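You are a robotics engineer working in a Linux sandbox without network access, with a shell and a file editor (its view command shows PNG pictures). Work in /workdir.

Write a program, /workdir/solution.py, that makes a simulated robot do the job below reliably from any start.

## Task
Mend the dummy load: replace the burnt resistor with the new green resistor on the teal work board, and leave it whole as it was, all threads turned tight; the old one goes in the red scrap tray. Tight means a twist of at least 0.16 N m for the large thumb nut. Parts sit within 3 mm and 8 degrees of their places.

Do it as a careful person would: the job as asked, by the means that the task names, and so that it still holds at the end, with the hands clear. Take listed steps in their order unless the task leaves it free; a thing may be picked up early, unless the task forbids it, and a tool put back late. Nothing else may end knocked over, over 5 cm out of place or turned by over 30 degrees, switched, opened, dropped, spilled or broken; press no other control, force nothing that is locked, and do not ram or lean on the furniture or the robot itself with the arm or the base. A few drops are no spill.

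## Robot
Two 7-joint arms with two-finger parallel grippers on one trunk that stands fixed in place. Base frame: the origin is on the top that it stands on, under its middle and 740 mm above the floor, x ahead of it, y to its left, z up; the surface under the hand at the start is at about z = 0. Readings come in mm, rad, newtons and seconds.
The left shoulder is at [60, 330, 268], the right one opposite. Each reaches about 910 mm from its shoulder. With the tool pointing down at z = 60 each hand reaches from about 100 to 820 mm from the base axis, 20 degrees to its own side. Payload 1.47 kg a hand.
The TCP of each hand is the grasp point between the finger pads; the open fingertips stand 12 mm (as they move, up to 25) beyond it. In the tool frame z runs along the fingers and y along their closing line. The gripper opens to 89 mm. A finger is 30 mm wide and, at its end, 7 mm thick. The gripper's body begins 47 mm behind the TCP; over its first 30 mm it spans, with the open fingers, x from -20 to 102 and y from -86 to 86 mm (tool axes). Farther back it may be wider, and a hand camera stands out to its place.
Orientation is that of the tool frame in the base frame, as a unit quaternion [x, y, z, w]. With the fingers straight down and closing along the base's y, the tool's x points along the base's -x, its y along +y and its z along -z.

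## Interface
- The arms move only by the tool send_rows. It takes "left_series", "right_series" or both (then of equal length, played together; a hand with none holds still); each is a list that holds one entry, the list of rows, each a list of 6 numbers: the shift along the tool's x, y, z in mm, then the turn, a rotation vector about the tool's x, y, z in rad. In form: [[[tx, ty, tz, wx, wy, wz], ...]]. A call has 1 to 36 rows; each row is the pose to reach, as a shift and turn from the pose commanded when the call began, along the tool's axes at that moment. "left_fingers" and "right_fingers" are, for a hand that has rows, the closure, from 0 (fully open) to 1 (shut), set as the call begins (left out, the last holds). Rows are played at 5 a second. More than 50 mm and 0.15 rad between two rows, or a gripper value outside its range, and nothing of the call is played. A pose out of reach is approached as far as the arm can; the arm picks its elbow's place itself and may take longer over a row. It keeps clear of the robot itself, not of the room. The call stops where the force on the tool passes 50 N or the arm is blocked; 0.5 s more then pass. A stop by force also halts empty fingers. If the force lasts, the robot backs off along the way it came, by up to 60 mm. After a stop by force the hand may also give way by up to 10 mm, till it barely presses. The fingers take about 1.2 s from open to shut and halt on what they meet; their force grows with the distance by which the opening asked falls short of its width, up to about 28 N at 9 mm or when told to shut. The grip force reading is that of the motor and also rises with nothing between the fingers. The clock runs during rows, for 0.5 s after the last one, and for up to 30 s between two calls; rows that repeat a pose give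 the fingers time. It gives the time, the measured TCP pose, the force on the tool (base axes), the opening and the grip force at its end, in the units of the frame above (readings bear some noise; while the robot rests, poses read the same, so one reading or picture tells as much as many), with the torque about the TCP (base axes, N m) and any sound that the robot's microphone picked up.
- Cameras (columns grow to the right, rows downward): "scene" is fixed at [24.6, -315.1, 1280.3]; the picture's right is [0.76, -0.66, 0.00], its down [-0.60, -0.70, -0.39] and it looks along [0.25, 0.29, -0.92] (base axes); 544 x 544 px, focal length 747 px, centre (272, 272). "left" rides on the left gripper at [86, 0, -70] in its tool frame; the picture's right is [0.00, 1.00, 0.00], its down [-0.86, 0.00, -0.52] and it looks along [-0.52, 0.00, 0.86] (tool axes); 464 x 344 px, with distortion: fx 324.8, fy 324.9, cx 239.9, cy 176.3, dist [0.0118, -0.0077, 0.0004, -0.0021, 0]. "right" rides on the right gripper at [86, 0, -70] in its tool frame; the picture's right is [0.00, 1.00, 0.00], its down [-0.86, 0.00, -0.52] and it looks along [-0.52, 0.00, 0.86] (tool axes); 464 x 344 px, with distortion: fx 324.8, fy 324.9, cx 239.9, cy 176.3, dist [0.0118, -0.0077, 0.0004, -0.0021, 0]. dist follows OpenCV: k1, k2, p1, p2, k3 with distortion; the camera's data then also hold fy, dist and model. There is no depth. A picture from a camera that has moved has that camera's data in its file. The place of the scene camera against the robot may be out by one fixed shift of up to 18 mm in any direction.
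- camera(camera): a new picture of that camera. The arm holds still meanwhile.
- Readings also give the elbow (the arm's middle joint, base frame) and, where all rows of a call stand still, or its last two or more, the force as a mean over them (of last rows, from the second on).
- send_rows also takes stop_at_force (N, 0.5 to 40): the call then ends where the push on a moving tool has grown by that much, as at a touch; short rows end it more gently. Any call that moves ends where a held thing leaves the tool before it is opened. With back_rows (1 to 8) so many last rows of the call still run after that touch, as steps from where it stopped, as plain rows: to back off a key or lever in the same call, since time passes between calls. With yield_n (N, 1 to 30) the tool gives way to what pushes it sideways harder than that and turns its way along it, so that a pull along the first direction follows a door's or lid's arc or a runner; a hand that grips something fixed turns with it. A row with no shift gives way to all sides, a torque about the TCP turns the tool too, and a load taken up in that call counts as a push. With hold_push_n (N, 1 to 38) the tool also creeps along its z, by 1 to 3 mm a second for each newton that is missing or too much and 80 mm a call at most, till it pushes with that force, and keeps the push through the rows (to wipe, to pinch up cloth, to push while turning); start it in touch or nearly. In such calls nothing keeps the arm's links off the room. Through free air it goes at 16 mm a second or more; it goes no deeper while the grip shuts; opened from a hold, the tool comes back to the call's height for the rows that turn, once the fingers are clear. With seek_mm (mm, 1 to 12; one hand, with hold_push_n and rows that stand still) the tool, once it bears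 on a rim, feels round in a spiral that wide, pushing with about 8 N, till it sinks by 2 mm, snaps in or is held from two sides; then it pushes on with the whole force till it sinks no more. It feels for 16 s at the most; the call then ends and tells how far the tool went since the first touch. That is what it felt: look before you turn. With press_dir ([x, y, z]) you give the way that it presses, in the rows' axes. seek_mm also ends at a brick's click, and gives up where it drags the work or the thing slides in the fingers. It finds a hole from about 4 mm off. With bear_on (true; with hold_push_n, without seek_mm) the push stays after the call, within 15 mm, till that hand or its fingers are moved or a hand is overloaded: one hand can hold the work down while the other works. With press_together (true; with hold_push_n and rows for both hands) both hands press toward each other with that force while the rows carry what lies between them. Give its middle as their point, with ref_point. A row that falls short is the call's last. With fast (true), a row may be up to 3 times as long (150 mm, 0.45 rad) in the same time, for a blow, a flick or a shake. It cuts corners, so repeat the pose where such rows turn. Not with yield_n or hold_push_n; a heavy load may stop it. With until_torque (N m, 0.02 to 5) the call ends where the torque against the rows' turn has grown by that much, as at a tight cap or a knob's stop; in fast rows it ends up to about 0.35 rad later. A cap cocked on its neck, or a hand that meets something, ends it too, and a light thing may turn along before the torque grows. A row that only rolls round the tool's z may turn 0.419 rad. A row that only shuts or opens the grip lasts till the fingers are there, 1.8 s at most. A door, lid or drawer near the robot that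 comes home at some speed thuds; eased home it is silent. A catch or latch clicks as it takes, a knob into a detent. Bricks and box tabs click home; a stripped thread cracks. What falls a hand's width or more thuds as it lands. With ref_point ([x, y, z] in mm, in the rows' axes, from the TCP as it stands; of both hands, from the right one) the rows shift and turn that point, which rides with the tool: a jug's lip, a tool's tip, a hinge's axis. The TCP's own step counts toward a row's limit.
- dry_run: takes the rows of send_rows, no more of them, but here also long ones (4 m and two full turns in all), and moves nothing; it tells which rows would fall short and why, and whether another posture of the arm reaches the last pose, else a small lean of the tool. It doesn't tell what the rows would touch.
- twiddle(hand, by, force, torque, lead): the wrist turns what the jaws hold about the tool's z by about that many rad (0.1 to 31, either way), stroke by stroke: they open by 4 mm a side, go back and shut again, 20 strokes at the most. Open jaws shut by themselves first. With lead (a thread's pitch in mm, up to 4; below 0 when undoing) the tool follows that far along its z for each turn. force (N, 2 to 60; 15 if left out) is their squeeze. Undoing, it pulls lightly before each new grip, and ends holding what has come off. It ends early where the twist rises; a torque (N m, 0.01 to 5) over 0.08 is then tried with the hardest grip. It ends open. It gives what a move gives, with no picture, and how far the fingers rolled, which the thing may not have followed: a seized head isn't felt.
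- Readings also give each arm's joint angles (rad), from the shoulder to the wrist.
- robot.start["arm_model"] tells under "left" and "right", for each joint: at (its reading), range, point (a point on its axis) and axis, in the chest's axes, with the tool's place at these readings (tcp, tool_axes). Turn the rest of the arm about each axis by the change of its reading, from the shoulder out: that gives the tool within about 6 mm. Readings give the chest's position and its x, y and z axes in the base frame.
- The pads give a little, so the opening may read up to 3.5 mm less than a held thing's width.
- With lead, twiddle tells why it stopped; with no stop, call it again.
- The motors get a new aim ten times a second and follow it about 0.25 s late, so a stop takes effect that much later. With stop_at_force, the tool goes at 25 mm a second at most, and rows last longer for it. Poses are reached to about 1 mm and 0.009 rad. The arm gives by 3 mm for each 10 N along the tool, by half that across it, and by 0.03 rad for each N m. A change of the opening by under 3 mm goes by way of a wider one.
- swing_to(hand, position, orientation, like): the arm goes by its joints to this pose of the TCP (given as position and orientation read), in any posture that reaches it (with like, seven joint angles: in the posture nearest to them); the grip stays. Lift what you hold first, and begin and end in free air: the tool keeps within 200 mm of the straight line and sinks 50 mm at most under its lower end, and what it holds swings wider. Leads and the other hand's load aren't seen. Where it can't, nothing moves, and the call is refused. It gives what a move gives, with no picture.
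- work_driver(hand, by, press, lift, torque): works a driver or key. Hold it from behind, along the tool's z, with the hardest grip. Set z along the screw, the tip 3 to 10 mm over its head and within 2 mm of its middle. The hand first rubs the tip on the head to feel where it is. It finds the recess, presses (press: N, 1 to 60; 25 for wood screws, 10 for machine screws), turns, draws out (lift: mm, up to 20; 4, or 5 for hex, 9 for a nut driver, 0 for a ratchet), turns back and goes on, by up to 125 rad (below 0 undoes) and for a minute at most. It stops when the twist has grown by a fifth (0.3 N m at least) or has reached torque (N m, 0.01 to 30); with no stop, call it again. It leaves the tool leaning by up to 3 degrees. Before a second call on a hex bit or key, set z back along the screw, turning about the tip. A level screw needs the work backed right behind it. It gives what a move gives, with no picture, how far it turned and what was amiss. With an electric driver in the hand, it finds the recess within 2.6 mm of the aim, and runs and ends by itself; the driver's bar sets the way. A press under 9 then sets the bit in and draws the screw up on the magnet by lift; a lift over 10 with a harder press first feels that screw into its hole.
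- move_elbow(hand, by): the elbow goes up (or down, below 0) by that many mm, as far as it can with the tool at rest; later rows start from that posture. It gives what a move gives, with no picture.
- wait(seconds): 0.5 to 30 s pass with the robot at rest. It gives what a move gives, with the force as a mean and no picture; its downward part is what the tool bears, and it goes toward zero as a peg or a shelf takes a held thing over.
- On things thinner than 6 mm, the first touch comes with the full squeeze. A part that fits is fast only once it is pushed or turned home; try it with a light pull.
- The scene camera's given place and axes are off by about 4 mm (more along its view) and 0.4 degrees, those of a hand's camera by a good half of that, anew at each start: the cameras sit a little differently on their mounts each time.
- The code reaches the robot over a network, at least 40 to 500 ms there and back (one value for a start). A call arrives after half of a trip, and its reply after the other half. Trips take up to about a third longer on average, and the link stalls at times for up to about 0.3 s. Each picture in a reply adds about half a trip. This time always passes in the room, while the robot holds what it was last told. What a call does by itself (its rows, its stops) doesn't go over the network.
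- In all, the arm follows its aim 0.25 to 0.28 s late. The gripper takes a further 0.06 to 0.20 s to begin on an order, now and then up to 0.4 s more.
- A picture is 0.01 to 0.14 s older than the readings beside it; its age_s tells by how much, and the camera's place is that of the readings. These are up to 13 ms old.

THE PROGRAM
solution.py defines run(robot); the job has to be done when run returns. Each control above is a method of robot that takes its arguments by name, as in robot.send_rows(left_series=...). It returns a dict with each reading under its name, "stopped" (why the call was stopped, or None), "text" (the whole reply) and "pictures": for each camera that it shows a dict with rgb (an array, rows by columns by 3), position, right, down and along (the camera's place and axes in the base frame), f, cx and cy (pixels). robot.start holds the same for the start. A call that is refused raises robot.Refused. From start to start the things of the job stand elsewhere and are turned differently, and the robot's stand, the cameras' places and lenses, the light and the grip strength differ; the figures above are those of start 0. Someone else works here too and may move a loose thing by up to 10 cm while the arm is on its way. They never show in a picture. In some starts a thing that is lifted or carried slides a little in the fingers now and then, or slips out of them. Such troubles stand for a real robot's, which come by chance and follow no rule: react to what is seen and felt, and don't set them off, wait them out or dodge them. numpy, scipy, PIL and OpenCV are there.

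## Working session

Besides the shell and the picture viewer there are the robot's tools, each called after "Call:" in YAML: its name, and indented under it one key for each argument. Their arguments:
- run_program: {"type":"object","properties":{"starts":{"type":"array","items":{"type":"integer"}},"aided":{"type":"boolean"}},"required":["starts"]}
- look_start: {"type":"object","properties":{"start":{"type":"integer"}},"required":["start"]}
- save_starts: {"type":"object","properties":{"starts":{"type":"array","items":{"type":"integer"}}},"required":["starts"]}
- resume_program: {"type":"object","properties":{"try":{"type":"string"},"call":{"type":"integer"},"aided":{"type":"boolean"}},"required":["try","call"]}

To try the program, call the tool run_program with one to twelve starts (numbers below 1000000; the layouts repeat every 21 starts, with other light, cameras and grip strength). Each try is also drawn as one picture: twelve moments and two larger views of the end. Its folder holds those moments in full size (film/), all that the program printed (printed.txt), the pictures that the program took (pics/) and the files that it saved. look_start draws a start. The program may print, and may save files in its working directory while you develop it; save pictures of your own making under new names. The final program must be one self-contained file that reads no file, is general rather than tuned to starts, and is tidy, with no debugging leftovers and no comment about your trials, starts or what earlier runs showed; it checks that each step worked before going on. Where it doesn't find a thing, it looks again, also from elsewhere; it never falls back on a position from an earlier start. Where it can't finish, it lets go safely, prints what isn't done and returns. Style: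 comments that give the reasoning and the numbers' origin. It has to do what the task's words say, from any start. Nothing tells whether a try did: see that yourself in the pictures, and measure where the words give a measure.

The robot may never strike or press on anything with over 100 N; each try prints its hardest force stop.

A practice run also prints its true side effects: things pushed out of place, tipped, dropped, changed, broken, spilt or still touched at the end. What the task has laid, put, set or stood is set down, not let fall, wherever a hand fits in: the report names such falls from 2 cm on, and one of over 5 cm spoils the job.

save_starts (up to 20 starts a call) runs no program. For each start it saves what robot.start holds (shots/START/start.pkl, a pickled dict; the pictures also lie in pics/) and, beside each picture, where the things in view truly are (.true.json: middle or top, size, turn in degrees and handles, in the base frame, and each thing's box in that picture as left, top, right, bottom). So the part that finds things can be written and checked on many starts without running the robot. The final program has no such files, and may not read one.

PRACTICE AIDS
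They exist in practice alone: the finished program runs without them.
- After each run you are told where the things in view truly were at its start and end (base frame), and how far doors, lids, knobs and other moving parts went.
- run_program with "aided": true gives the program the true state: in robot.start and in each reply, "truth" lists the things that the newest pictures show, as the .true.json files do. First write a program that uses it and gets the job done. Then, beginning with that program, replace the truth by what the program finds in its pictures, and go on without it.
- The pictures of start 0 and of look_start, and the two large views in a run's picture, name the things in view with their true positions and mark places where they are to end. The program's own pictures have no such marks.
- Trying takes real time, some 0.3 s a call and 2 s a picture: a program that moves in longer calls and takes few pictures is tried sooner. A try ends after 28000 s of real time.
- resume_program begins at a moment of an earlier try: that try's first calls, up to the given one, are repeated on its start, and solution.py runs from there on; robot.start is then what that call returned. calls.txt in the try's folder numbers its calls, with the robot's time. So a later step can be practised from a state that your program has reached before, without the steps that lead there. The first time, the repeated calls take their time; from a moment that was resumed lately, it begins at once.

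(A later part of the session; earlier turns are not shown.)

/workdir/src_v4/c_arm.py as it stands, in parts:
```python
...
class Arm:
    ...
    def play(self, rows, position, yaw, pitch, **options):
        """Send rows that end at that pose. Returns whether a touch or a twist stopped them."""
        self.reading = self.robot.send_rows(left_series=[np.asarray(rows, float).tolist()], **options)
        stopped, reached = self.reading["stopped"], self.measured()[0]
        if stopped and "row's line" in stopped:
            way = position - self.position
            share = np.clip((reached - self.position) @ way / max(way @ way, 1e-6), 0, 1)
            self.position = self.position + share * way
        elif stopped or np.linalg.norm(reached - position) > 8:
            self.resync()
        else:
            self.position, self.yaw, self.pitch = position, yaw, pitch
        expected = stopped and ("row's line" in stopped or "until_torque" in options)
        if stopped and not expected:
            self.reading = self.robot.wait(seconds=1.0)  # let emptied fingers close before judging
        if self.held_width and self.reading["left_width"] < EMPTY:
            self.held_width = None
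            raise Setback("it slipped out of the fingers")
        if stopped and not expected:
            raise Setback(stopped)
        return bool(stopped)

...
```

```bash
cd /workdir && sed -n '600,885p' runs/028_start48/log.txt | cut -c1-200 | grep -v "left_fingers': 0.6\|wait " | sed 's/send_rows //; s/q3 [-0-9.]* q7 [-0-9.]* //' | head -190
```

```text
#539 t977.9 {} p [360.9 -10.  137.1] yaw 177 F [-0.3  0.8 -1.1] Tz -0.01 w 36.3 
#540 t979.3 {'left_fingers': 1.0} p [361.4  -6.9 136.7] yaw 178 F [-0.7  6.6  2.2] Tz -0.03 w 23.7 
#541 t982.4 {} p [361.   -7.3 137.2] yaw 87 F [-1.   6.9  3.1] Tz -0.03 w 23.7 
#542 t984.0 {'stop_at_force': 3} p [361.   -7.3 137.2] yaw 87 F [-0.4  3.3  0.6] Tz -0.02 w 23.7 ["stopped in row 4 (left hand): the force on the tool changed by as much as was
#543 t985.1 {} p [361.   -7.4 137.2] yaw 87 F [-1.6  8.4  3.6] Tz 0.0 w 23.7 
#545 t990.6 {} p [360.9  -9.  137. ] yaw 177 F [-0.6  0.6 -0.2] Tz 0.02 w 36.7 
#546 t992.0 {'left_fingers': 1.0} p [361.1  -6.8 136.9] yaw 178 F [-0.5  4.2  2. ] Tz 0.01 w 23.9 
#547 t995.2 {} p [360.7  -7.2 137.5] yaw 87 F [1.3 2.8 0.5] Tz -0.05 w 23.9 
#548 t997.0 {'stop_at_force': 3} p [360.7  -7.2 137.5] yaw 87 F [-1.9  2.4  1.9] Tz -0.02 w 23.9 ["stopped in row 5 (left hand): the force on the tool changed by as much as was
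#549 t998.1 {} p [360.8  -7.3 137.5] yaw 87 F [-1.4  4.8  3.7] Tz -0.04 w 23.9 
#551 t1003.5 {} p [360.9  -9.5 137.3] yaw 177 F [-0.9 -1.4  0.3] Tz 0.0 w 36.6 
#552 t1004.8 {'left_fingers': 1.0} p [361.1  -7.  137.2] yaw 178 F [-1.5  5.6  2. ] Tz 0.01 w 24.2 
#553 t1008.0 {} p [360.9  -7.2 137.7] yaw 87 F [-0.3  4.3  2.1] Tz -0.03 w 24.2 
#554 t1009.8 {'stop_at_force': 3} p [361.   -7.3 137.7] yaw 87 F [-2.   2.4  1.7] Tz -0.04 w 24.2 ["stopped in row 5 (left hand): the force on the tool changed by as much as wa
#555 t1011.0 {} p [361.   -7.4 137.7] yaw 87 F [-1.1  5.6  2.5] Tz 0.02 w 24.2 
#557 t1016.0 {} p [361.3  -9.4 138.4] yaw 178 F [-0.1  0.1  0. ] Tz 0.02 w 36.3 
#558 t1017.6 {'left_fingers': 1.0} p [361.5  -7.1 137.9] yaw 178 F [-0.4  3.7  1.4] Tz 0.0 w 24.0 
#559 t1020.8 {} p [361.2  -7.6 138.5] yaw 87 F [-2.8  5.8  2.8] Tz -0.03 w 24.0 
#560 t1022.9 {'stop_at_force': 3} p [361.3  -7.6 138.5] yaw 87 F [-1.7  2.5  1. ] Tz -0.04 w 24.0 ["stopped in row 7 (left hand): the force on the tool changed by as much as wa
#561 t1024.1 {} p [361.2  -7.7 138.4] yaw 87 F [-0.7  4.6  2.2] Tz 0.01 w 24.0 
#563 t1029.0 {} p [361.9  -9.8 139.6] yaw 177 F [ 0.  -0.2 -0.7] Tz 0.01 w 36.4 
#564 t1030.5 {'left_fingers': 1.0} p [361.   -7.2 138.5] yaw 177 F [-0.6  4.1  0.2] Tz -0.04 w 24.0 
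#565 t1033.7 {} p [361.   -7.4 139.4] yaw 87 F [-0.8  3.6  0.7] Tz 0.0 w 24.0 
#566 t1035.5 {'stop_at_force': 3} p [361.1  -7.4 139.4] yaw 87 F [-1.7  3.4  1. ] Tz 0.0 w 24.0 ["stopped in row 5 (left hand): the force on the tool changed by as much as was 
#567 t1036.6 {} p [361.   -7.4 139.4] yaw 87 F [1.  2.5 0.6] Tz -0.04 w 24.0 
#569 t1041.1 {} p [361.2  -9.6 139.3] yaw 177 F [-0.5 -0.1 -0.8] Tz 0.01 w 36.6 
#570 t1043.1 {'left_fingers': 1.0} p [361.1  -7.5 139. ] yaw 177 F [-0.7  4.2  0.5] Tz 0.01 w 24.2 
#571 t1046.3 {} p [361.3  -8.2 139.2] yaw 87 F [-0.7  2.8  2.3] Tz 0.0 w 24.2 
#572 t1048.8 {'stop_at_force': 3} p [361.6  -8.5 142.7] yaw 87 F [ 0.   2.8 -1.4] Tz 0.01 w 24.2 
#573 t1050.8 {'stop_at_force': 15} p [361.6 -10.  169.5] yaw 87 F [ 0.7  0.8 -0.5] Tz 0.01 w 24.2 
== t1051 pick_up second nut
#574 t1052.0 {} p [362.5  -9.4 174.2] yaw 87 F [ 0.3 -0.1 -0.5] Tz 0.0 w 24.2 
PIC 65 screw_on>insert>measure_grip
  grip [ 0.7 -0.1 21.8] err [0.3 0.3 1. ] tilt 1
#576 t1054.2 {'stop_at_force': 6} p [360.4  -9.7 154.3] yaw 87 F [ 0.7  0.4 -1.2] Tz 0.02 w 24.2 
PIC 66 screw_on>insert>measure_grip
  grip [ 0.7 -0.2 21.8] err [0.2 0.  0.1] tilt 1
#578 t1055.9 {'stop_at_force': 6} p [360.6  -9.8 152. ] yaw 87 F [-0.1 -0.5  0. ] Tz -0.01 w 24.2 
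#579 t1057.2 {'stop_at_force': 6.5} p [360.8 -10.  150.5] yaw 87 F [0.2 0.8 1.3] Tz 0.02 w 24.2 ["stopped in row 3 (left hand): the force on the tool changed by as much as was 
#580 t1058.4 {} p [360.6  -9.8 155.1] yaw 87 F [ 0.1  0.2 -0.3] Tz 0.02 w 24.2 
#581 t1059.5 {'stop_at_force': 6} p [360.7  -9.8 155.1] yaw 87 F [ 0.   0.1 -0.5] Tz 0.01 w 24.2 
PIC 67 screw_on>insert>measure_grip
  grip [ 0.6 -0.2 21.9] err [ 0.5  0.8 -0.2] tilt 1
#583 t1061.2 {'stop_at_force': 6} p [361.5  -9.6 153.7] yaw 87 F [ 0.1  0.6 -1.4] Tz 0.0 w 24.2 
#584 t1062.9 {'stop_at_force': 6.5} p [361.7  -9.  150. ] yaw 87 F [-1.5  0.3  0.2] Tz -0.02 w 24.2 ["stopped in row 5 (left hand): the force on the tool changed by as much as 
#585 t1064.0 {} p [362.1 -10.4 154.8] yaw 87 F [0.2 0.8 0. ] Tz 0.01 w 24.2 
#586 t1065.2 {'stop_at_force': 6} p [363.  -10.1 156.3] yaw 87 F [ 0.   0.4 -1.1] Tz -0.02 w 24.2 
PIC 68 screw_on>insert>measure_grip
  grip [ 0.6 -0.2 22. ] err [-0.3  0.4 -0.1] tilt 1
#588 t1067.0 {'stop_at_force': 6} p [362.9 -10.  154.7] yaw 87 F [-0.4  0.9 -0.8] Tz 0.0 w 24.2 
#589 t1068.7 {'stop_at_force': 6.5} p [362.3 -10.  150.4] yaw 87 F [-0.7 -0.2  0. ] Tz -0.02 w 24.2 ["stopped in row 5 (left hand): the force on the tool changed by as much as 
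#590 t1069.9 {} p [361.6 -11.2 155.7] yaw 87 F [-1.7  0.  -0.1] Tz 0.02 w 24.2 
#591 t1071.1 {'stop_at_force': 6} p [359.2  -9.9 156.4] yaw 87 F [-0.2 -0.4 -1.6] Tz 0.02 w 24.2 
PIC 69 screw_on>insert>measure_grip
  grip [ 0.4 -0.2 22.2] err [-1.   0.4 -0.2] tilt 1
#593 t1072.8 {'stop_at_force': 6} p [359.9 -10.2 155.1] yaw 87 F [-0.1  0.2 -1.3] Tz -0.02 w 24.2 
#594 t1074.5 {'stop_at_force': 6.5} p [360.2 -10.7 150.8] yaw 87 F [-0.9 -0.3  0.7] Tz 0.02 w 24.2 ["stopped in row 5 (left hand): the force on the tool changed by as much as w
#595 t1075.7 {} p [360.4 -10.4 154.5] yaw 87 F [-0.6  0.2  0.3] Tz -0.04 w 24.2 
#596 t1076.9 {'stop_at_force': 6} p [361.   -9.  155.3] yaw 87 F [-0.5  0.  -0.7] Tz 0.0 w 24.2 
PIC 70 screw_on>insert>measure_grip
  grip [ 0.2 -0.2 22.3] err [-0.3  0.2 -0.4] tilt 1
#598 t1078.5 {'stop_at_force': 6} p [360.8  -8.8 153.5] yaw 87 F [0.5 0.5 0.1] Tz 0.01 w 24.2 
#599 t1080.8 {'stop_at_force': 6.5} p [360.9  -7.9 140.4] yaw 87 F [-0.8 -0.3  0.1] Tz 0.0 w 24.2 ["stopped in row 7 (left hand): the force on the tool changed by as much as wa
== t1081 insert second nut
#600 t1082.2 {'left_fingers': 0.57} p [360.9  -7.9 140.4] yaw 87 F [0.9 0.9 1.4] Tz -0.03 w 38.2 
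#601 t1083.3 {} p [360.6  -9.7 136.9] yaw 87 F [ 0.3 -0.3 -0.5] Tz 0.02 w 38.2 
#602 t1084.3 {} p [360.7  -9.7 137. ] yaw 87 F [ 0.3  0.6 -0.2] Tz 0.01 w 38.2 
#603 t1085.9 {'left_fingers': 1.0} p [360.9  -9.7 137. ] yaw 87 F [ 0.6 -0.5  0.8] Tz 0.02 w 24.0 
#604 t1089.1 {'until_torque': 0.1} p [363.   -8.  136.2] yaw 177 F [2.  4.7 1.1] Tz 0.03 w 24.0 
#606 t1094.2 {} p [360.5  -9.8 135.8] yaw 87 F [0.4 0.4 0.2] Tz 0.02 w 36.4 
#607 t1095.7 {'left_fingers': 1.0} p [360.8  -9.8 135.9] yaw 87 F [ 0.   0.1 -1.2] Tz 0.0 w 23.6 
#608 t1098.9 {'until_torque': 0.1} p [363.2  -7.7 134.9] yaw 177 F [ 4.1  1.5 -0.5] Tz 0.02 w 23.6 
#610 t1104.0 {} p [361.9  -9.4 135.7] yaw 87 F [-0.1  0.4 -0.1] Tz 0.01 w 36.4 
#611 t1105.6 {'left_fingers': 1.0} p [360.7  -9.5 135.5] yaw 87 F [-2.8  0.6  0.4] Tz 0.01 w 24.1 
#612 t1108.8 {'until_torque': 0.1} p [362.9  -7.7 134.6] yaw 178 F [0.6 4.6 0.7] Tz 0.03 w 24.1 
#614 t1113.7 {} p [361.5  -9.6 134.6] yaw 87 F [ 0.4  0.4 -0.4] Tz -0.03 w 36.5 
#615 t1115.3 {'left_fingers': 1.0} p [361.   -9.5 134.6] yaw 87 F [-2.7  0.1  1. ] Tz -0.04 w 24.1 
#616 t1118.4 {'until_torque': 0.1} p [363.1  -8.  134.1] yaw 177 F [2.  2.8 1.7] Tz 0.02 w 24.1 
#618 t1123.0 {} p [361.8  -9.6 133.9] yaw 87 F [-0.7  0.2 -0.2] Tz 0.01 w 36.3 
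#619 t1124.5 {'left_fingers': 1.0} p [361.3  -9.5 133.8] yaw 87 F [-2.6  0.   0.9] Tz -0.01 w 23.6 
#620 t1127.7 {'until_torque': 0.1} p [362.7  -8.  133.2] yaw 178 F [2.5 3.3 0. ] Tz 0.03 w 23.6 
#622 t1132.4 {} p [361.4  -8.7 133.5] yaw 87 F [-0.5  0.2  0.7] Tz -0.01 w 36.4 
#623 t1133.8 {'left_fingers': 1.0} p [361.1  -9.1 133.2] yaw 87 F [-2.4 -0.8  0.2] Tz 0.02 w 24.1 
#624 t1136.9 {'until_torque': 0.1} p [362.4  -8.  132.3] yaw 178 F [1.7 2.  0.9] Tz -0.03 w 24.1 
#626 t1141.5 {} p [361.5  -9.3 133.1] yaw 87 F [-0.2 -0.5 -0.4] Tz 0.0 w 36.4 
#627 t1143.3 {'left_fingers': 1.0} p [361.2  -9.5 133. ] yaw 87 F [0.8 0.6 0. ] Tz 0.0 w 23.9 
#628 t1146.5 {'until_torque': 0.1} p [362.6  -8.  132. ] yaw 177 F [3.2 1.2 0.2] Tz 0.0 w 23.9 
#630 t1151.2 {} p [361.3  -9.3 131.5] yaw 87 F [ 0.  0. -1.] Tz 0.0 w 36.5 
#631 t1152.7 {'left_fingers': 1.0} p [361.2  -9.4 131.7] yaw 87 F [-0.2 -0.9 -1. ] Tz 0.03 w 24.0 
#632 t1155.9 {'until_torque': 0.1} p [362.7  -8.2 130.8] yaw 177 F [2.6 1.3 0.1] Tz 0.02 w 24.0 
#634 t1160.4 {} p [360.1  -8.1 131.4] yaw 87 F [-0.8  0.9  0.7] Tz 0.02 w 36.3 
#635 t1162.0 {'left_fingers': 1.0} p [360.9  -8.4 131.7] yaw 87 F [1.9 2.3 2.1] Tz -0.03 w 24.0 
#636 t1163.2 {'until_torque': 0.1} p [360.7  -8.6 131.6] yaw 71 F [0.5 0.5 0.4] Tz -0.12 w 24.0 ['stopped in row 3 (left hand): the torque grew by the amount asked; the command
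#638 t1168.9 {} p [364.5  -5.7 130.5] yaw -48 F [ 0.7 -0.1 -0.3] Tz -0.04 w 36.3 
#639 t1182.6 twiddle {'hand': 'left', 'by': 6, 'torque': 0.27, 'lead': 1.0} p [361.5  -8.6 130.9] yaw -72 F [ 0.3  0.7 -0.2] Tz 0.0 w 38.9 ['fingers rolled: 0.297', 'strokes: 2', 'stopp
#640 t1186.6 {} p [364.   -7.  130.4] yaw 44 F [-0.2 -0.9  0.6] Tz 0.03 w 38.9 
#641 t1188.1 {'left_fingers': 1.0} p [363.4  -6.3 130.4] yaw 43 F [-1.8  2.4  1.1] Tz -0.1 w 25.9 
#642 t1189.1 {} p [363.2  -6.7 130.4] yaw 41 F [-1.8  1.7  1.3] Tz 0.19 w 25.9 
#643 t1190.1 {} p [363.5  -6.6 130.4] yaw 38 F [-2.6  2.1 -0.1] Tz 0.19 w 25.9 
#644 t1191.3 {} p [363.6  -6.7 130.3] yaw 35 F [-1.6  2.3  1.4] Tz 0.15 w 25.9 
#645 t1192.2 {} p [363.4  -6.9 130.1] yaw 32 F [-2.8  3.2  1.6] Tz 0.12 w 25.6 
#646 t1193.2 {} p [363.2  -7.2 130. ] yaw 30 F [-2.   2.4  0.9] Tz 0.11 w 25.6 
#647 t1194.1 {} p [363.7  -7.  130. ] yaw 26 F [-2.4  1.3 -0.5] Tz 0.06 w 25.2 
#648 t1195.1 {} p [363.9  -7.  130.1] yaw 24 F [-0.3  0.   0.3] Tz 0.02 w 24.8 
#649 t1196.9 {} p [363.8  -7.2 130.1] yaw 20 F [ 0.8 -1.5 -2.9] Tz -0.1 w 24.5 
#650 t1197.8 {} p [363.9  -7.3 130.2] yaw 18 F [ 0.  -1.3 -3.6] Tz 0.16 w 24.0 
#651 t1198.8 {} p [364.2  -7.3 130.3] yaw 16 F [-0.9 -1.6 -2.5] Tz 0.28 w 24.0 
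#652 t1199.8 {} p [364.3  -7.5 130.3] yaw 13 F [-1.3 -1.4 -0.5] Tz 0.22 w 24.0 
#653 t1200.7 {} p [363.3  -7.5 130.4] yaw 10 F [-1.  -3.6 -2.8] Tz 0.36 w 24.5 
#654 t1201.8 {} p [363.3  -7.6 130.4] yaw 7 F [-1.  -2.1 -2.9] Tz 0.41 w 24.5 
#655 t1202.7 {} p [362.3  -7.  130.4] yaw 4 F [-1.4 -2.1 -2.7] Tz 0.25 w 24.5 
#656 t1203.7 {} p [363.   -7.4 130.6] yaw 1 F [-1.6 -3.6 -2.5] Tz 0.32 w 25.0 
#657 t1204.6 {} p [363.5  -7.6 130.6] yaw -2 F [-0.8 -3.2 -3.7] Tz 0.31 w 25.2 
#658 t1205.6 {} p [363.9  -7.7 130.5] yaw -4 F [ 0.4 -4.  -0.2] Tz 0.34 w 25.6 
#661 t1209.9 {} p [366.1  -8.  215.7] yaw -5 F [0.3 0.  0.4] Tz -0.01 w 35.6 
#662 t1210.9 swing_to {'hand': 'left'} p [364.   -7.2 215.1] yaw -5 F [-1.1 -0.8 -0.1] Tz -0.02 w 35.6 
#663 t1213.0 {} p [364.2  -7.  215. ] yaw -48 F [ 0.7 -0.1 -0.2] Tz 0.0 w 35.6 
PIC 71 screw_on>confirm_home>find>confirm
  cand second nut [('1.22/1.00', [359.2, -7.7, 112.4], [0.0, 0.0, 1.0]), ('1.22/1.00', [359.2, -7.7, 112.4], [0.0, 0.0, 1.0]), ('1.81/0.43', [357.6, -6.1, 107.6], [-0.0, -0.0, -1.0])] err [ 0.2 -0.7 -
  !! screw_on Setback('it is not down on the cover')
#665 t1215.8 {} p [362.  130.1 327.7] yaw -34 F [ 0.1 -0.2 -0.4] Tz 0.01 w 35.6 
#666 t1217.0 swing_to {'hand': 'left'} p [359.8 130.2 328. ] yaw -34 F [ 0.3 -0.7  0.2] Tz 0.03 w 35.6 
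#668 t1219.2 {} p [364.3  -7.4 215.7] yaw -48 F [ 0.  -0.7  0.1] Tz 0.0 w 35.6 
PIC 72 find>confirm
  cand second nut [('1.20/1.00', [358.8, -7.9, 112.4], [0.0, 0.0, 1.0]), ('1.20/1.00', [358.7, -7.9, 112.4], [0.0, 0.0, 1.0]), ('1.80/0.43', [357.0, -6.3, 107.6], [0.0, -0.0, -1.0])] err [-0.2 -0.9  0
#671 t1221.5 {'left_fingers': 0.47} p [364.5  -7.1 215.8] yaw -48 F [ 0.1 -0.2 -0.4] Tz 0.03 w 46.6 
#672 t1224.7 {'stop_at_force': 6} p [365.5  -8.2 160.6] yaw -48 F [ 0.2 -0.4 -0.4] Tz -0.01 w 46.6 
PIC 73 pick_up>reach_for>stays
  cand second nut [('1.27/0.97', [359.1, -7.7, 112.4], [0.0, 0.0, 1.0]), ('1.27/0.97', [359.1, -7.7, 112.4], [0.0, 0.0, 1.0]), ('1.10/0.70', [360.5, -8.9, 115.3], [0.51, -0.53, 0.68])] err [ 0.1 -0.7 
#674 t1227.4 {'stop_at_force': 6} p [364.1  -7.  134.5] yaw -48 F [0.4 0.7 0.1] Tz 0.04 w 46.6 
PIC 74 pick_up>reach_for>stays
  cand second nut [('1.30/0.84', [358.6, -7.1, 112.4], [0.0, 0.0, 1.0]), ('1.12/0.53', [360.8, -9.2, 115.3], [0.49, -0.55, 0.68]), ('1.12/0.46', [361.8, -10.3, 115.5], [0.7, -0.72, 0.0])] err [-0.4 -0
  grasp second nut [364.2  -7.3 116.7] [0.0, 0.0, 1.0] off [ 0.  0. 18.] yaw -48 pitch 0 w 25 False err [ 5.2 -0.3  4.3] tilt 0
== t1227 reach_for second nut
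#676 t1230.1 {} p [364.   -6.8 134.7] yaw 177 F [ 0.6 -0.1  0.1] Tz 0.0 w 46.6 
#677 t1231.7 {'left_fingers': 1.0} p [363.9  -7.9 135. ] yaw 177 F [ 1.  -2.3  1.2] Tz 0.06 w 25.3 
#678 t1234.9 {} p [363.7 -12.4 136.2] yaw 87 F [ 2.6 -9.9  0.2] Tz -0.04 w 24.2 
#680 t1240.3 {} p [364.7  -6.7 135.3] yaw 177 F [0.5 0.3 1.3] Tz 0.0 w 36.3 
#681 t1241.9 {'left_fingers': 1.0} p [364.6  -9.  135.5] yaw 177 F [ 0.8 -4.5  0.1] Tz 0.02 w 24.2 
#682 t1245.1 {} p [363.9  -9.6 136.2] yaw 87 F [ 1.  -5.7 -0.5] Tz -0.04 w 24.2 
#683 t1246.8 {'stop_at_force': 3} p [363.8  -9.5 136.2] yaw 87 F [ 0.4 -4.4  0.2] Tz -0.01 w 24.2 ["stopped in row 5 (left hand): the force on the tool changed by as much as wa
#684 t1248.0 {} p [363.8  -9.5 136.2] yaw 87 F [ 0.7 -5.9  0.1] Tz -0.01 w 24.2 
#686 t1253.0 {} p [365.   -7.5 136.1] yaw 177 F [-0.4  0.3 -0.2] Tz -0.01 w 36.5 
#687 t1254.6 {'left_fingers': 1.0} p [364.7  -9.  136.3] yaw 177 F [-0.1 -3.5  0. ] Tz -0.01 w 24.1 
#688 t1257.7 {} p [364.   -9.7 136.8] yaw 87 F [ 0.3 -5.2  0.4] Tz -0.03 w 24.1 
#689 t1259.3 {'stop_at_force': 3} p [364.   -9.6 136.8] yaw 87 F [-0.4 -2.6  0.4] Tz 0.04 w 24.1 ["stopped in row 4 (left hand): the force on the tool changed by as much as was
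#690 t1260.5 {} p [364.   -9.6 136.8] yaw 87 F [ 0.5 -5.3  0.5] Tz 0.0 w 24.1 
#692 t1265.5 {} p [364.2  -7.8 138.1] yaw 177 F [ 0.3  0.2 -0.2] Tz 0.03 w 36.5 
#693 t1267.0 {'left_fingers': 1.0} p [364.5  -9.  138.2] yaw 177 F [ 0.1 -2.4  0.8] Tz 0.0 w 23.9 
#694 t1270.2 {} p [363.7  -9.5 138.9] yaw 87 F [-0.3 -6.  -0.2] Tz -0.01 w 23.9 
#695 t1271.9 {'stop_at_force': 3} p [363.6  -9.4 138.9] yaw 87 F [ 1.9 -3.7  0.1] Tz -0.07 w 23.9 ["stopped in row 5 (left hand): the force on the tool changed by as much as wa
#696 t1273.3 {} p [363.7  -9.4 138.9] yaw 87 F [-1.5 -4.3  1.7] Tz 0.02 w 23.9 
#698 t1278.2 {} p [364.5  -7.8 137.8] yaw 177 F [ 0.  -0.4 -0.6] Tz 0.0 w 36.3 
#699 t1279.6 {'left_fingers': 1.0} p [364.7  -8.9 137.9] yaw 177 F [ 0.1 -1.7 -0.1] Tz -0.02 w 24.3 
#700 t1282.8 {} p [363.9  -9.5 138.6] yaw 87 F [-1.  -2.9  0. ] Tz -0.01 w 24.3 
#701 t1284.4 {'stop_at_force': 3} p [363.9  -9.4 138.6] yaw 87 F [-0.5 -3.1 -0.5] Tz -0.01 w 24.3 ["stopped in row 4 (left hand): the force on the tool changed by as much as wa
#702 t1285.5 {} p [363.9  -9.4 138.6] yaw 87 F [ 0.  -5.   0.4] Tz -0.03 w 24.3 
#704 t1290.4 {} p [363.7  -6.4 139.3] yaw 177 F [-0.9 -0.3  0.7] Tz -0.01 w 36.2 
#705 t1291.9 {'left_fingers': 1.0} p [363.4  -8.6 139.8] yaw 177 F [ 1.3 -4.3 -0.4] Tz -0.02 w 24.0 
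#706 t1295.1 {} p [363.9  -8.2 140.4] yaw 87 F [-1.9 -3.5  2.2] Tz -0.01 w 24.0 
#707 t1296.8 {'stop_at_force': 3} p [363.9  -8.1 140.4] yaw 87 F [-0.4 -1.3 -0.7] Tz 0.03 w 24.0 ["stopped in row 4 (left hand): the force on the tool changed by as much as was
#708 t1298.0 {} p [363.9  -8.1 140.4] yaw 87 F [-1.8 -2.1  1.3] Tz 0.03 w 24.0 
#710 t1302.7 {} p [364.   -7.5 139.5] yaw 177 F [ 0.2 -0.5  0.2] Tz -0.01 w 36.3 
#711 t1304.3 {'left_fingers': 1.0} p [364.   -8.6 139.5] yaw 177 F [-0.6 -1.6 -0.3] Tz -0.01 w 24.0 
#712 t1307.4 {} p [363.9  -8.4 140.5] yaw 87 F [-1.2 -3.1 -0.7] Tz 0.02 w 24.0 
#713 t1309.2 {'stop_at_force': 3} p [363.9  -8.4 140.5] yaw 87 F [-0.8 -1.1  0. ] Tz 0.0 w 24.0 ["stopped in row 5 (left hand): the force on the tool changed by as much as was 
#714 t1310.4 {} p [363.9  -8.3 140.5] yaw 87 F [-2.7 -1.2  2.4] Tz -0.01 w 24.0 
#716 t1315.1 {} p [364.5  -7.3 140. ] yaw 177 F [ 1.1  0.  -0.1] Tz 0.02 w 36.4 
#717 t1316.5 {'left_fingers': 1.0} p [364.4  -8.6 140.5] yaw 177 F [ 0.2 -2.2  0.5] Tz -0.01 w 23.9 
#718 t1319.7 {} p [363.8  -8.8 141.2] yaw 87 F [-2.2 -3.3  2. ] Tz 0.0 w 23.9 
#719 t1320.9 {'stop_at_force': 3} p [363.8  -8.8 141.2] yaw 87 F [-0.4 -0.8 -0.1] Tz 0.03 w 23.9 ["stopped in row 2 (left hand): the force on the tool changed by as much as was
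#720 t1322.3 {} p [363.8  -8.8 141.2] yaw 86 F [-1.1 -3.   0.2] Tz 0.03 w 23.9 
#722 t1327.0 {} p [364.4  -7.8 140.8] yaw 177 F [-0.8  0.7 -0.8] Tz -0.04 w 36.6 
#723 t1328.6 {'left_fingers': 1.0} p [364.5  -8.3 140.9] yaw 177 F [ 1.  -2.2  0.3] Tz -0.02 w 23.9 
#724 t1331.8 {} p [363.8  -8.4 142.9] yaw 87 F [-0.3 -3.6 -1.2] Tz 0.0 w 23.9 
#725 t1334.3 {'stop_at_force': 3} p [364.5  -8.2 144.2] yaw 87 F [-1.2 -0.9 -0.6] Tz 0.0 w 23.9 ["stopped in row 8 (left hand): the force on the tool changed by as much as was 
#726 t1335.4 {} p [364.2  -8.4 141.7] yaw 87 F [-1.  -3.3 -1.4] Tz -0.03 w 23.9 
#728 t1340.0 {} p [364.8  -7.8 141.3] yaw 177 F [0.2 0.5 0.6] Tz -0.01 w 36.6 
#729 t1341.5 {'left_fingers': 1.0} p [364.4  -7.9 140.8] yaw 177 F [-0.7 -1.1  1.1] Tz -0.01 w 23.9 
#730 t1344.7 {} p [364.3  -7.9 141.6] yaw 87 F [-0.8 -2.7  0.2] Tz 0.04 w 23.9 
#731 t1347.3 {'stop_at_force': 3} p [364.1  -7.7 146.1] yaw 87 F [-1.2 -0.9 -0.1] Tz -0.01 w 23.9 
#732 t1349.2 {'stop_at_force': 15} p [365.1  -7.3 170.3] yaw 87 F [-0.8 -0.5 -0.8] Tz 0.03 w 23.9 
== t1349 pick_up second nut
#733 t1350.4 {} p [364.7  -7.7 176. ] yaw 87 F [ 0.7  0.  -0.7] Tz -0.01 w 23.9 
PIC 75 screw_on>insert>measure_grip
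  grip [ 0.5 -0.1 22.2] err [-0.4 -0.1  0.4] tilt 0
#735 t1352.8 {'stop_at_force': 6} p [365.4  -7.  155.5] yaw 87 F [-0.7 -0.8  0.3] Tz 0.02 w 23.9 
PIC 76 screw_on>insert>measure_grip
  grip [ 0.5 -0.2 22.3] err [0.2 0.6 0.8] tilt 0
#737 t1354.4 {'stop_at_force': 6} p [364.7  -7.8 153.8] yaw 87 F [ 0.7 -0.1 -0.2] Tz 0.0 w 23.9 
```

```bash
cd /workdir && sed -n '38,235p' runs/028_start63/log.txt | cut -c1-230 | grep -v "left_fingers': 0.6\|wait " | sed 's/send_rows //; s/q3 [-0-9.]* q7 [-0-9.]* //; s/stopped in row \([0-9]*\) (left hand): the force on the tool changed.*/STOP \1/' | head -150
```

```text
PIC 9 pick_up>reach_for>stays
  cand first nut [('1.28/0.97', [363.9, 129.1, 112.4], [0.0, 0.0, 1.0]), ('1.28/0.97', [363.9, 129.1, 112.4], [0.0, 0.0, 1.0]), ('1.11/0.69', [365.4, 127.8, 115.3], [0.64, -0.35, 0.68])] err [-0.1  0.1  0. ] tilt 0
#30 t47.1 {'stop_at_force': 6} p [363.8 130.  131.3] yaw -34 F [-0.3  1.2  0.3] Tz 0.01 w 47.2 
PIC 10 pick_up>reach_for>stays
  cand first nut [('1.30/0.86', [363.7, 129.2, 112.4], [0.0, 0.0, 1.0]), ('1.30/0.86', [363.7, 129.2, 112.4], [0.0, 0.0, 1.0]), ('1.06/0.49', [367.8, 127.4, 115.3], [0.58, -0.44, 0.68])] err [-0.3  0.2  0. ] tilt 0
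  grasp first nut [363.9 129.1 112.6] [0.0, 0.0, 1.0] off [ 0.  0. 18.] yaw -33 pitch 0 w 25 False err [-0.1  0.1  0.2] tilt 0
== t47 reach_for first nut
#32 t49.5 {} p [364.2 128.8 130.6] yaw -168 F [-0.1 -0.5  0. ] Tz -0.03 w 47.2 
#33 t50.8 {'left_fingers': 1.0} p [364.1 129.1 130.5] yaw -168 F [-0.5  1.6  1.2] Tz -0.02 w 25.3 
#34 t53.8 {} p [363.8 129.3 131.4] yaw 102 F [-0.6  2.3  0.6] Tz -0.05 w 24.2 
#36 t57.9 {} p [363.9 129.  131. ] yaw -168 F [ 0.  -0.4  0.5] Tz -0.01 w 36.4 
#37 t59.3 {'left_fingers': 1.0} p [363.8 129.1 131. ] yaw -168 F [-0.6  0.6 -0.2] Tz -0.03 w 24.0 
#38 t62.2 {} p [364.  129.7 131.6] yaw 101 F [0.8 3.2 0.2] Tz 0.01 w 24.0 
#40 t66.4 {} p [364.6 128.4 132.2] yaw -168 F [-0.4 -0.8 -0.1] Tz 0.0 w 36.8 
#41 t67.7 {'left_fingers': 1.0} p [364.5 129.1 131.4] yaw -168 F [-0.1  2.3  1. ] Tz 0.02 w 23.9 
#42 t70.7 {} p [363.9 128.8 132.4] yaw 101 F [-1.1 -0.1  0.2] Tz -0.02 w 23.9 
#44 t74.6 {} p [364.3 129.4 133. ] yaw -168 F [-0.6  0.   0.8] Tz 0.05 w 36.5 
#45 t76.0 {'left_fingers': 1.0} p [364.3 129.3 133. ] yaw -168 F [ 0.5 -0.9 -0.8] Tz 0.0 w 23.9 
#46 t79.0 {} p [364.  128.8 133.8] yaw 102 F [-2.4  0.2  2.8] Tz -0.04 w 23.9 
#48 t83.1 {} p [363.5 129.1 133.1] yaw -169 F [-0.4 -0.3 -0.1] Tz 0.0 w 36.5 
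#49 t84.5 {'left_fingers': 1.0} p [363.8 129.3 133.1] yaw -168 F [0.8 0.  0.2] Tz -0.07 w 24.0 
#50 t87.4 {} p [364.2 129.1 134. ] yaw 101 F [ 0.9 -0.3  0.1] Tz -0.01 w 24.0 
#52 t91.5 {} p [364.6 129.1 134. ] yaw -168 F [ 0.5  0.1 -0.1] Tz 0.0 w 36.3 
#53 t92.8 {'left_fingers': 1.0} p [364.5 129.1 134. ] yaw -168 F [0.3 0.1 1. ] Tz -0.04 w 23.8 
#54 t95.8 {} p [364.1 128.8 134.9] yaw 101 F [ 1.1 -0.1  0. ] Tz -0.03 w 23.8 
#56 t99.9 {} p [363.7 128.9 134.4] yaw -168 F [ 0.2  0.1 -0.1] Tz -0.04 w 36.3 
#57 t101.3 {'left_fingers': 1.0} p [363.6 129.  134.1] yaw -168 F [ 0.3  0.8 -0.3] Tz -0.02 w 24.0 
#58 t104.2 {} p [364.1 129.5 135.2] yaw 102 F [-3.   2.2  0.5] Tz -0.04 w 24.0 
#60 t108.4 {} p [363.6 128.4 135.5] yaw -168 F [-0.5  0.1  0.1] Tz 0.0 w 35.9 
#61 t109.7 {'left_fingers': 1.0} p [363.6 128.9 135.4] yaw -168 F [-0.2 -0.4  0.1] Tz 0.04 w 23.8 
#62 t112.7 {} p [364.  129.5 136.1] yaw 102 F [-1.4  2.3  1.5] Tz -0.03 w 23.8 
#63 t114.3 {'stop_at_force': 3} p [364.  129.5 136.1] yaw 101 F [0.  1.3 0.1] Tz 0.05 w 23.8 ["STOP 6
#64 t115.3 {} p [364.  129.5 136.1] yaw 101 F [0.5 0.3 0.3] Tz -0.01 w 23.8 
#66 t119.5 {} p [363.5 128.7 136.2] yaw -168 F [ 0.   0.1 -0.1] Tz 0.02 w 36.5 
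#67 t120.6 {'left_fingers': 1.0} p [363.5 128.9 136.3] yaw -168 F [-0.1  0.9  0.2] Tz -0.02 w 24.2 
#68 t123.6 {} p [364.1 129.3 136.6] yaw 101 F [-0.2  0.5 -0.2] Tz -0.01 w 24.2 
#69 t126.0 {'stop_at_force': 3} p [363.7 128.7 140.6] yaw 101 F [ 0.2  0.6 -0.5] Tz 0.02 w 24.2 
#70 t128.1 {'stop_at_force': 15} p [363.3 128.8 166.6] yaw 101 F [-0.4  0.4  0.2] Tz 0.0 w 0.0 ['stopped in row 3 (left hand): the held thing left the tool; the commanded pose is now the measured one']
  !! pick_up Setback('it slipped out of the fingers')
#72 t131.0 {} p [363.1 128.6 214.9] yaw 101 F [-0.4 -0.1 -0.6] Tz 0.0 w 0.0 
#73 t131.8 swing_to {'hand': 'left'} p [363.  128.5 214.6] yaw 101 F [ 0.5 -0.1  0.6] Tz 0.0 w 0.0 
#74 t136.0 {} p [359.8 129.6 327.9] yaw -33 F [-0.5  0.  -0.2] Tz 0.03 w 0.0 
#75 t136.8 swing_to {'hand': 'left'} p [359.9 129.4 327.9] yaw -33 F [-0.3 -0.5  0.3] Tz 0.01 w 0.0 
#77 t138.4 {} p [364.3 129.2 214.9] yaw -33 F [ 0.4 -0.2 -0.6] Tz 0.0 w 0.0 
PIC 11 find>confirm
  cand first nut [('1.31/0.86', [361.3, 130.7, 112.4], [0.0, 0.0, 1.0]), ('1.31/0.83', [361.3, 130.7, 112.4], [0.0, 0.0, 1.0]), ('0.98/1.00', [363.9, 129.1, 118.4], [0.0, 0.0, 1.0])] err [-2.7  1.7 -6. ] tilt 0
#80 t140.6 {'left_fingers': 0.47} p [364.3 129.1 215.1] yaw -33 F [-0.7  0.2  0.1] Tz -0.03 w 46.6 
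#81 t143.6 {'stop_at_force': 6} p [363.8 129.2 160.3] yaw -33 F [0.7 0.1 0.1] Tz 0.01 w 46.6 
PIC 12 pick_up>reach_for>stays
  cand first nut [('1.07/0.97', [363.8, 129.0, 118.4], [0.0, 0.0, 1.0]), ('1.21/0.51', [362.0, 130.1, 115.3], [0.28, -0.67, 0.68]), ('1.21/0.46', [362.0, 130.2, 115.3], [0.73, -0.0, 0.68])] err [-0.2  0.   0. ] tilt 0
#83 t145.7 {'stop_at_force': 6} p [363.3 129.9 137. ] yaw -33 F [-0.4  0.3 -0.2] Tz 0.0 w 46.6 
PIC 13 pick_up>reach_for>stays
  cand first nut [('1.09/0.89', [363.8, 129.0, 118.4], [0.0, 0.0, 1.0]), ('1.20/0.57', [361.4, 129.7, 115.3], [0.63, -0.37, 0.68]), ('1.22/0.50', [362.0, 129.9, 115.3], [0.73, -0.04, 0.68])] err [-0.2 -0.   0. ] tilt 0
  grasp first nut [363.9 129.1 118.4] [0.0, 0.0, 1.0] off [ 0.  0. 18.] yaw -33 pitch 0 w 25 False err [-0.1  0.1  0. ] tilt 0
== t146 reach_for first nut
#85 t148.0 {} p [363.6 128.9 136.2] yaw -168 F [-0.1 -0.4  0.6] Tz 0.03 w 46.6 
#86 t149.5 {'left_fingers': 1.0} p [363.6 128.9 136.3] yaw -168 F [-0.4  0.9  0.9] Tz 0.01 w 23.9 
#87 t152.5 {} p [363.5 129.  137. ] yaw 101 F [-1.   0.7 -0.1] Tz -0.01 w 23.9 
#88 t154.1 {'stop_at_force': 3} p [363.6 129.  137. ] yaw 101 F [-0.2 -0.2  0.5] Tz 0.04 w 23.9 ["STOP 4
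#89 t155.0 {} p [363.6 129.  137. ] yaw 101 F [-0.3  0.   0. ] Tz 0.04 w 23.9 
#91 t159.2 {} p [364.  128.8 136.9] yaw -168 F [ 0.5 -0.4 -0.4] Tz 0.02 w 36.3 
#92 t160.5 {'left_fingers': 1.0} p [363.9 129.  136.8] yaw -168 F [-0.7  0.5 -0.2] Tz -0.04 w 24.1 
#93 t163.5 {} p [363.1 129.  137. ] yaw 101 F [-3.6 -0.1  1. ] Tz 0.0 w 24.1 
#94 t164.7 {'stop_at_force': 3} p [363.1 129.  137. ] yaw 101 F [-3.2 -1.   0.1] Tz 0.0 w 24.1 ["STOP 3
#95 t165.7 {} p [363.1 129.  137. ] yaw 101 F [-3.2 -1.6  1. ] Tz 0.01 w 24.1 
#97 t169.8 {} p [364.3 128.8 137.2] yaw -168 F [0.  0.4 0.7] Tz -0.02 w 36.3 
#98 t171.2 {'left_fingers': 1.0} p [364.2 129.3 137.1] yaw -168 F [-0.7  1.8 -0.1] Tz 0.03 w 23.9 
#99 t174.3 {} p [362.7 129.7 137.8] yaw 101 F [-3.1 -0.8  0.4] Tz -0.01 w 23.9 
#100 t175.4 {'stop_at_force': 3} p [362.7 129.7 137.8] yaw 101 F [-0.9  0.5 -0.4] Tz 0.0 w 23.9 ["STOP 3
#101 t176.4 {} p [362.8 129.6 137.8] yaw 101 F [-4.6  1.9  2.2] Tz 0.03 w 23.9 
#103 t180.9 {} p [364.  129.3 137.1] yaw -169 F [ 1.2 -0.5 -0.7] Tz -0.01 w 36.6 
#104 t182.1 {'left_fingers': 1.0} p [364.  129.3 137. ] yaw -168 F [0.3 1.  0. ] Tz -0.05 w 24.2 
#105 t185.1 {} p [361.9 129.4 137.1] yaw 101 F [-3.5  1.3 -0.6] Tz -0.04 w 24.2 
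#106 t186.8 {'stop_at_force': 3} p [362.  129.4 137.1] yaw 101 F [-4.5  3.4  1.3] Tz 0.0 w 24.2 ["STOP 6
#107 t187.7 {} p [362.4 129.3 137.3] yaw 101 F [-5.7  0.9  2.6] Tz 0.0 w 24.2 
#109 t192.7 {} p [364.  129.2 137. ] yaw -168 F [0.1 0.2 0.6] Tz 0.01 w 36.4 
#110 t194.1 {'left_fingers': 1.0} p [363.6 129.4 137. ] yaw -168 F [-0.3 -0.1  0.1] Tz -0.02 w 24.0 
#111 t197.0 {} p [362.5 129.4 137.4] yaw 101 F [-5.5  0.6 -0.5] Tz -0.06 w 24.0 
#112 t198.5 {'stop_at_force': 3} p [362.5 129.4 137.4] yaw 101 F [-1.2  0.4 -0.5] Tz 0.02 w 24.0 ["STOP 4
#113 t199.4 {} p [362.6 129.4 137.4] yaw 101 F [-3.8  2.9  1.4] Tz 0.03 w 24.0 
#115 t203.8 {} p [364.  128.7 138.2] yaw -168 F [-0.5  0.1  0.5] Tz 0.0 w 36.6 
#116 t205.2 {'left_fingers': 1.0} p [363.9 129.2 138.1] yaw -168 F [-0.3  2.4  0.7] Tz 0.01 w 23.9 
#117 t208.2 {} p [362.3 129.  138.1] yaw 102 F [-3.8  1.4  0.8] Tz 0.01 w 23.9 
#118 t209.7 {'stop_at_force': 3} p [362.4 129.  138.1] yaw 102 F [-3.8 -0.7  0.9] Tz 0.02 w 23.9 ["STOP 4
#119 t210.6 {} p [362.5 129.  138.1] yaw 101 F [-3.9  0.8  0.2] Tz 0.0 w 23.9 
#121 t215.2 {} p [363.7 129.5 138.3] yaw -168 F [ 0.9 -0.2  0.5] Tz 0.0 w 36.4 
#122 t216.6 {'left_fingers': 1.0} p [363.9 129.2 138.4] yaw -168 F [ 0.  -1.  -0.7] Tz 0.03 w 24.1 
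#123 t219.7 {} p [361.9 130.3 138.8] yaw 102 F [-3.7  1.7  0. ] Tz 0.03 w 24.1 
#124 t221.5 {'stop_at_force': 3} p [361.9 130.3 138.8] yaw 102 F [-4.4  2.9  0.1] Tz -0.06 w 24.1 ["STOP 6
#125 t222.4 {} p [361.7 130.2 138.7] yaw 101 F [-4.8  2.   1.3] Tz 0.02 w 24.1 
#127 t227.0 {} p [363.9 129.1 138.8] yaw -168 F [ 0.4 -0.5  0.4] Tz -0.03 w 36.3 
#128 t228.3 {'left_fingers': 1.0} p [363.8 129.2 138.8] yaw -168 F [0.3 0.5 1.1] Tz -0.02 w 23.9 
#129 t231.3 {} p [361.9 129.7 138.9] yaw 102 F [-2.7  0.7  0.6] Tz -0.04 w 23.9 
#130 t233.0 {'stop_at_force': 3} p [362.1 129.6 138.9] yaw 102 F [-4.1  3.   0.4] Tz -0.02 w 23.9 ["STOP 6
#131 t233.9 {} p [362.1 129.6 138.9] yaw 102 F [-4.4  3.7  2.4] Tz 0.01 w 23.9 
#133 t238.5 {} p [363.5 128.9 138.8] yaw -168 F [0.6 0.7 0.2] Tz -0.03 w 36.5 
#134 t239.9 {'left_fingers': 1.0} p [363.5 129.2 138.7] yaw -168 F [-0.6  1.7  0.5] Tz -0.04 w 23.8 
#135 t242.8 {} p [361.7 129.  138.9] yaw 101 F [-5.7  1.1  0. ] Tz -0.02 w 23.8 
#136 t244.5 {'stop_at_force': 3} p [361.7 129.  138.9] yaw 101 F [-4.5  1.2 -0.2] Tz 0.0 w 23.8 ["STOP 5
#137 t245.4 {} p [362.4 129.  138.8] yaw 101 F [-6.   1.5  1.8] Tz -0.03 w 23.8 
#139 t250.6 {} p [363.4 129.4 138.2] yaw -168 F [ 0.6 -0.2  0.7] Tz -0.01 w 36.5 
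#140 t251.9 {'left_fingers': 1.0} p [363.6 129.1 138.3] yaw -168 F [-0.3  0.1  0.2] Tz 0.0 w 23.8 
#141 t254.9 {} p [361.7 129.  138.6] yaw 101 F [-4.1  0.4 -0.6] Tz -0.02 w 23.8 
#142 t256.2 {'stop_at_force': 3} p [361.7 129.  138.6] yaw 101 F [-3.1  0.  -0.3] Tz -0.02 w 23.8 ["STOP 4
#143 t257.2 {} p [361.8 128.9 138.6] yaw 102 F [-6.1  1.   2.4] Tz 0.0 w 23.8 
#145 t261.6 {} p [364.4 129.4 139.1] yaw -168 F [-0.7  0.   0.2] Tz 0.02 w 36.4 
#146 t262.9 {'left_fingers': 1.0} p [364.2 129.3 138.8] yaw -168 F [-0.6  0.4  0. ] Tz 0.03 w 23.9 
#147 t266.0 {} p [361.4 129.7 139. ] yaw 101 F [-6.8  1.1  1.2] Tz -0.02 w 23.9 
#148 t267.4 {'stop_at_force': 3} p [361.3 129.7 139. ] yaw 102 F [-3.1  0.5  1.3] Tz -0.05 w 23.9 ["STOP 4
#149 t268.4 {} p [361.7 129.7 139.1] yaw 101 F [-4.5  0.7  1.7] Tz -0.05 w 23.9 
#151 t273.4 {} p [363.3 129.2 138.2] yaw -168 F [-0.3  0.2  0.4] Tz 0.02 w 36.3 
#152 t274.5 {'left_fingers': 1.0} p [363.6 129.1 138.4] yaw -168 F [ 0.4 -0.4 -0.1] Tz -0.01 w 24.0 
#153 t277.5 {} p [362.2 129.7 139.1] yaw 101 F [-5.5  0.5  1.2] Tz -0.01 w 24.0 
#154 t278.6 {'stop_at_force': 3} p [361.9 129.6 138.9] yaw 102 F [-3.9  2.1  1.4] Tz -0.04 w 24.0 ["STOP 3
#155 t279.6 {} p [362.3 129.6 139. ] yaw 102 F [-5.9  1.2  2.7] Tz -0.03 w 24.0 
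#157 t284.7 {} p [365.2 128.8 138.2] yaw -168 F [0.  0.2 0.1] Tz 0.01 w 36.4 
#158 t286.1 {'left_fingers': 1.0} p [364.1 129.1 138.2] yaw -168 F [-0.9  3.1  0.5] Tz -0.04 w 23.7 
#159 t289.1 {} p [361.9 129.4 138.2] yaw 101 F [-4.6 -1.2  0.3] Tz -0.03 w 23.7 
#160 t290.4 {'stop_at_force': 3} p [361.8 129.4 138.2] yaw 102 F [-3.4 -1.7  0.2] Tz -0.03 w 23.7 ["STOP 4
#161 t291.4 {} p [362.3 129.3 138.3] yaw 101 F [-5.8  1.2  2.5] Tz -0.03 w 23.7 
#163 t296.2 {} p [364.1 129.6 138.5] yaw -168 F [-0.1 -0.4  0.5] Tz 0.02 w 36.3 
#164 t297.5 {'left_fingers': 1.0} p [363.8 129.3 138.4] yaw -168 F [-0.2  0.6  0.4] Tz -0.05 w 24.1 
#165 t300.5 {} p [361.7 129.6 137.8] yaw 102 F [-4.5  0.4  0.3] Tz -0.01 w 24.1 
#166 t301.7 {'stop_at_force': 3} p [361.5 129.6 137.7] yaw 102 F [-2.9  0.2  1.8] Tz 0.0 w 24.1 ["STOP 3
#167 t302.7 {} p [361.8 129.6 137.8] yaw 102 F [-5.4  1.6  2.8] Tz -0.07 w 24.1 
#169 t307.2 {} p [363.7 129.3 137.9] yaw -168 F [-0.7  0.3 -0.2] Tz 0.01 w 36.6 
  !! pick_up Setback('it does not come off its stud')
#170 t308.6 {} p [364.1 128.9 215.3] yaw -168 F [ 0.5  0.5 -0.4] Tz -0.02 w 36.6 
#171 t309.4 swing_to {'hand': 'left'} p [361.8 129.3 215.4] yaw -168 F [0.4 0.  0.8] Tz -0.03 w 36.6 
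#172 t313.6 {} p [359.8 129.9 328. ] yaw -34 F [0.4 0.2 0.4] Tz -0.02 w 36.6 
#173 t314.7 swing_to {'hand': 'left'} p [359.8 130.3 327.8] yaw -34 F [-0.5 -0.1  0.6] Tz 0.01 w 36.6 
#175 t316.3 {} p [364.4 129.2 214.6] yaw -33 F [0.4 0.2 0. ] Tz -0.01 w 36.6 
PIC 14 find>confirm
  cand first nut [('1.30/0.83', [359.2, 130.4, 112.4], [0.0, 0.0, 1.0]), ('1.30/0.83', [359.2, 130.4, 112.4], [0.0, 0.0, 1.0]), ('0.97/0.97', [361.8, 128.7, 118.4], [0.0, 0.0, 1.0])] err [-2.8  1.4 -6. ] tilt 0
#178 t317.7 {'left_fingers': 0.47} p [364.4 129.2 214.7] yaw -33 F [-0.1  0.5 -0.6] Tz -0.01 w 47.2 
#179 t320.6 {'stop_at_force': 6} p [364.4 129.  159.7] yaw -33 F [-0.6  0.1  0. ] Tz 0.02 w 47.2 
PIC 15 pick_up>reach_for>stays
  cand first nut [('1.06/0.99', [361.5, 128.5, 118.4], [0.0, 0.0, 1.0]), ('1.20/0.49', [359.7, 129.6, 115.3], [0.31, -0.66, 0.68]), ('1.16/0.44', [358.9, 129.1, 115.3], [0.63, -0.38, 0.68])] err [-0.5 -0.5  0. ] tilt 0
#181 t322.8 {'stop_at_force': 6} p [364.2 128.8 135.3] yaw -33 F [-0.2 -0.5 -0.1] Tz -0.01 w 47.2 
PIC 16 pick_up>reach_for>stays
  cand first nut [('1.09/0.90', [361.8, 128.8, 118.4], [0.0, 0.0, 1.0]), ('1.19/0.51', [358.9, 129.3, 115.3], [0.67, -0.3, 0.68]), ('1.17/0.47', [360.4, 130.9, 115.3], [0.51, -0.52, 0.68])] err [-0.2 -0.2  0. ] tilt 0
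  grasp first nut [363.9 129.1 118.4] [0.0, 0.0, 1.0] off [ 0.  0. 18.] yaw -33 pitch 0 w 25 False err [1.9 0.1 0. ] tilt 0
== t323 reach_for first nut
#183 t324.9 {} p [364.  129.7 136.8] yaw -168 F [-0.3 -0.7  0.5] Tz 0.02 w 47.2 
#184 t326.3 {'left_fingers': 1.0} p [364.1 129.3 136.9] yaw -168 F [ 0.4 -2.9  0.3] Tz -0.05 w 23.7 
#185 t329.4 {} p [362.2 130.1 135.2] yaw 101 F [-4.7  0.2 -0.8] Tz 0.03 w 24.5 
#186 t330.7 {'stop_at_force': 3} p [361.7 130.1 134.9] yaw 102 F [-3.9  0.3  0.1] Tz 0.01 w 24.5 ["STOP 4
#187 t331.7 {} p [362.1 130.  135. ] yaw 102 F [-6.7  0.7  2.9] Tz -0.02 w 24.5 
#189 t337.1 {} p [364.2 128.1 135.6] yaw -168 F [ 0.4 -0.4  0.7] Tz 0.0 w 36.6 
#190 t338.4 {'left_fingers': 1.0} p [364.  128.9 135.2] yaw -168 F [0.1 1.3 0.2] Tz -0.02 w 24.0 
```

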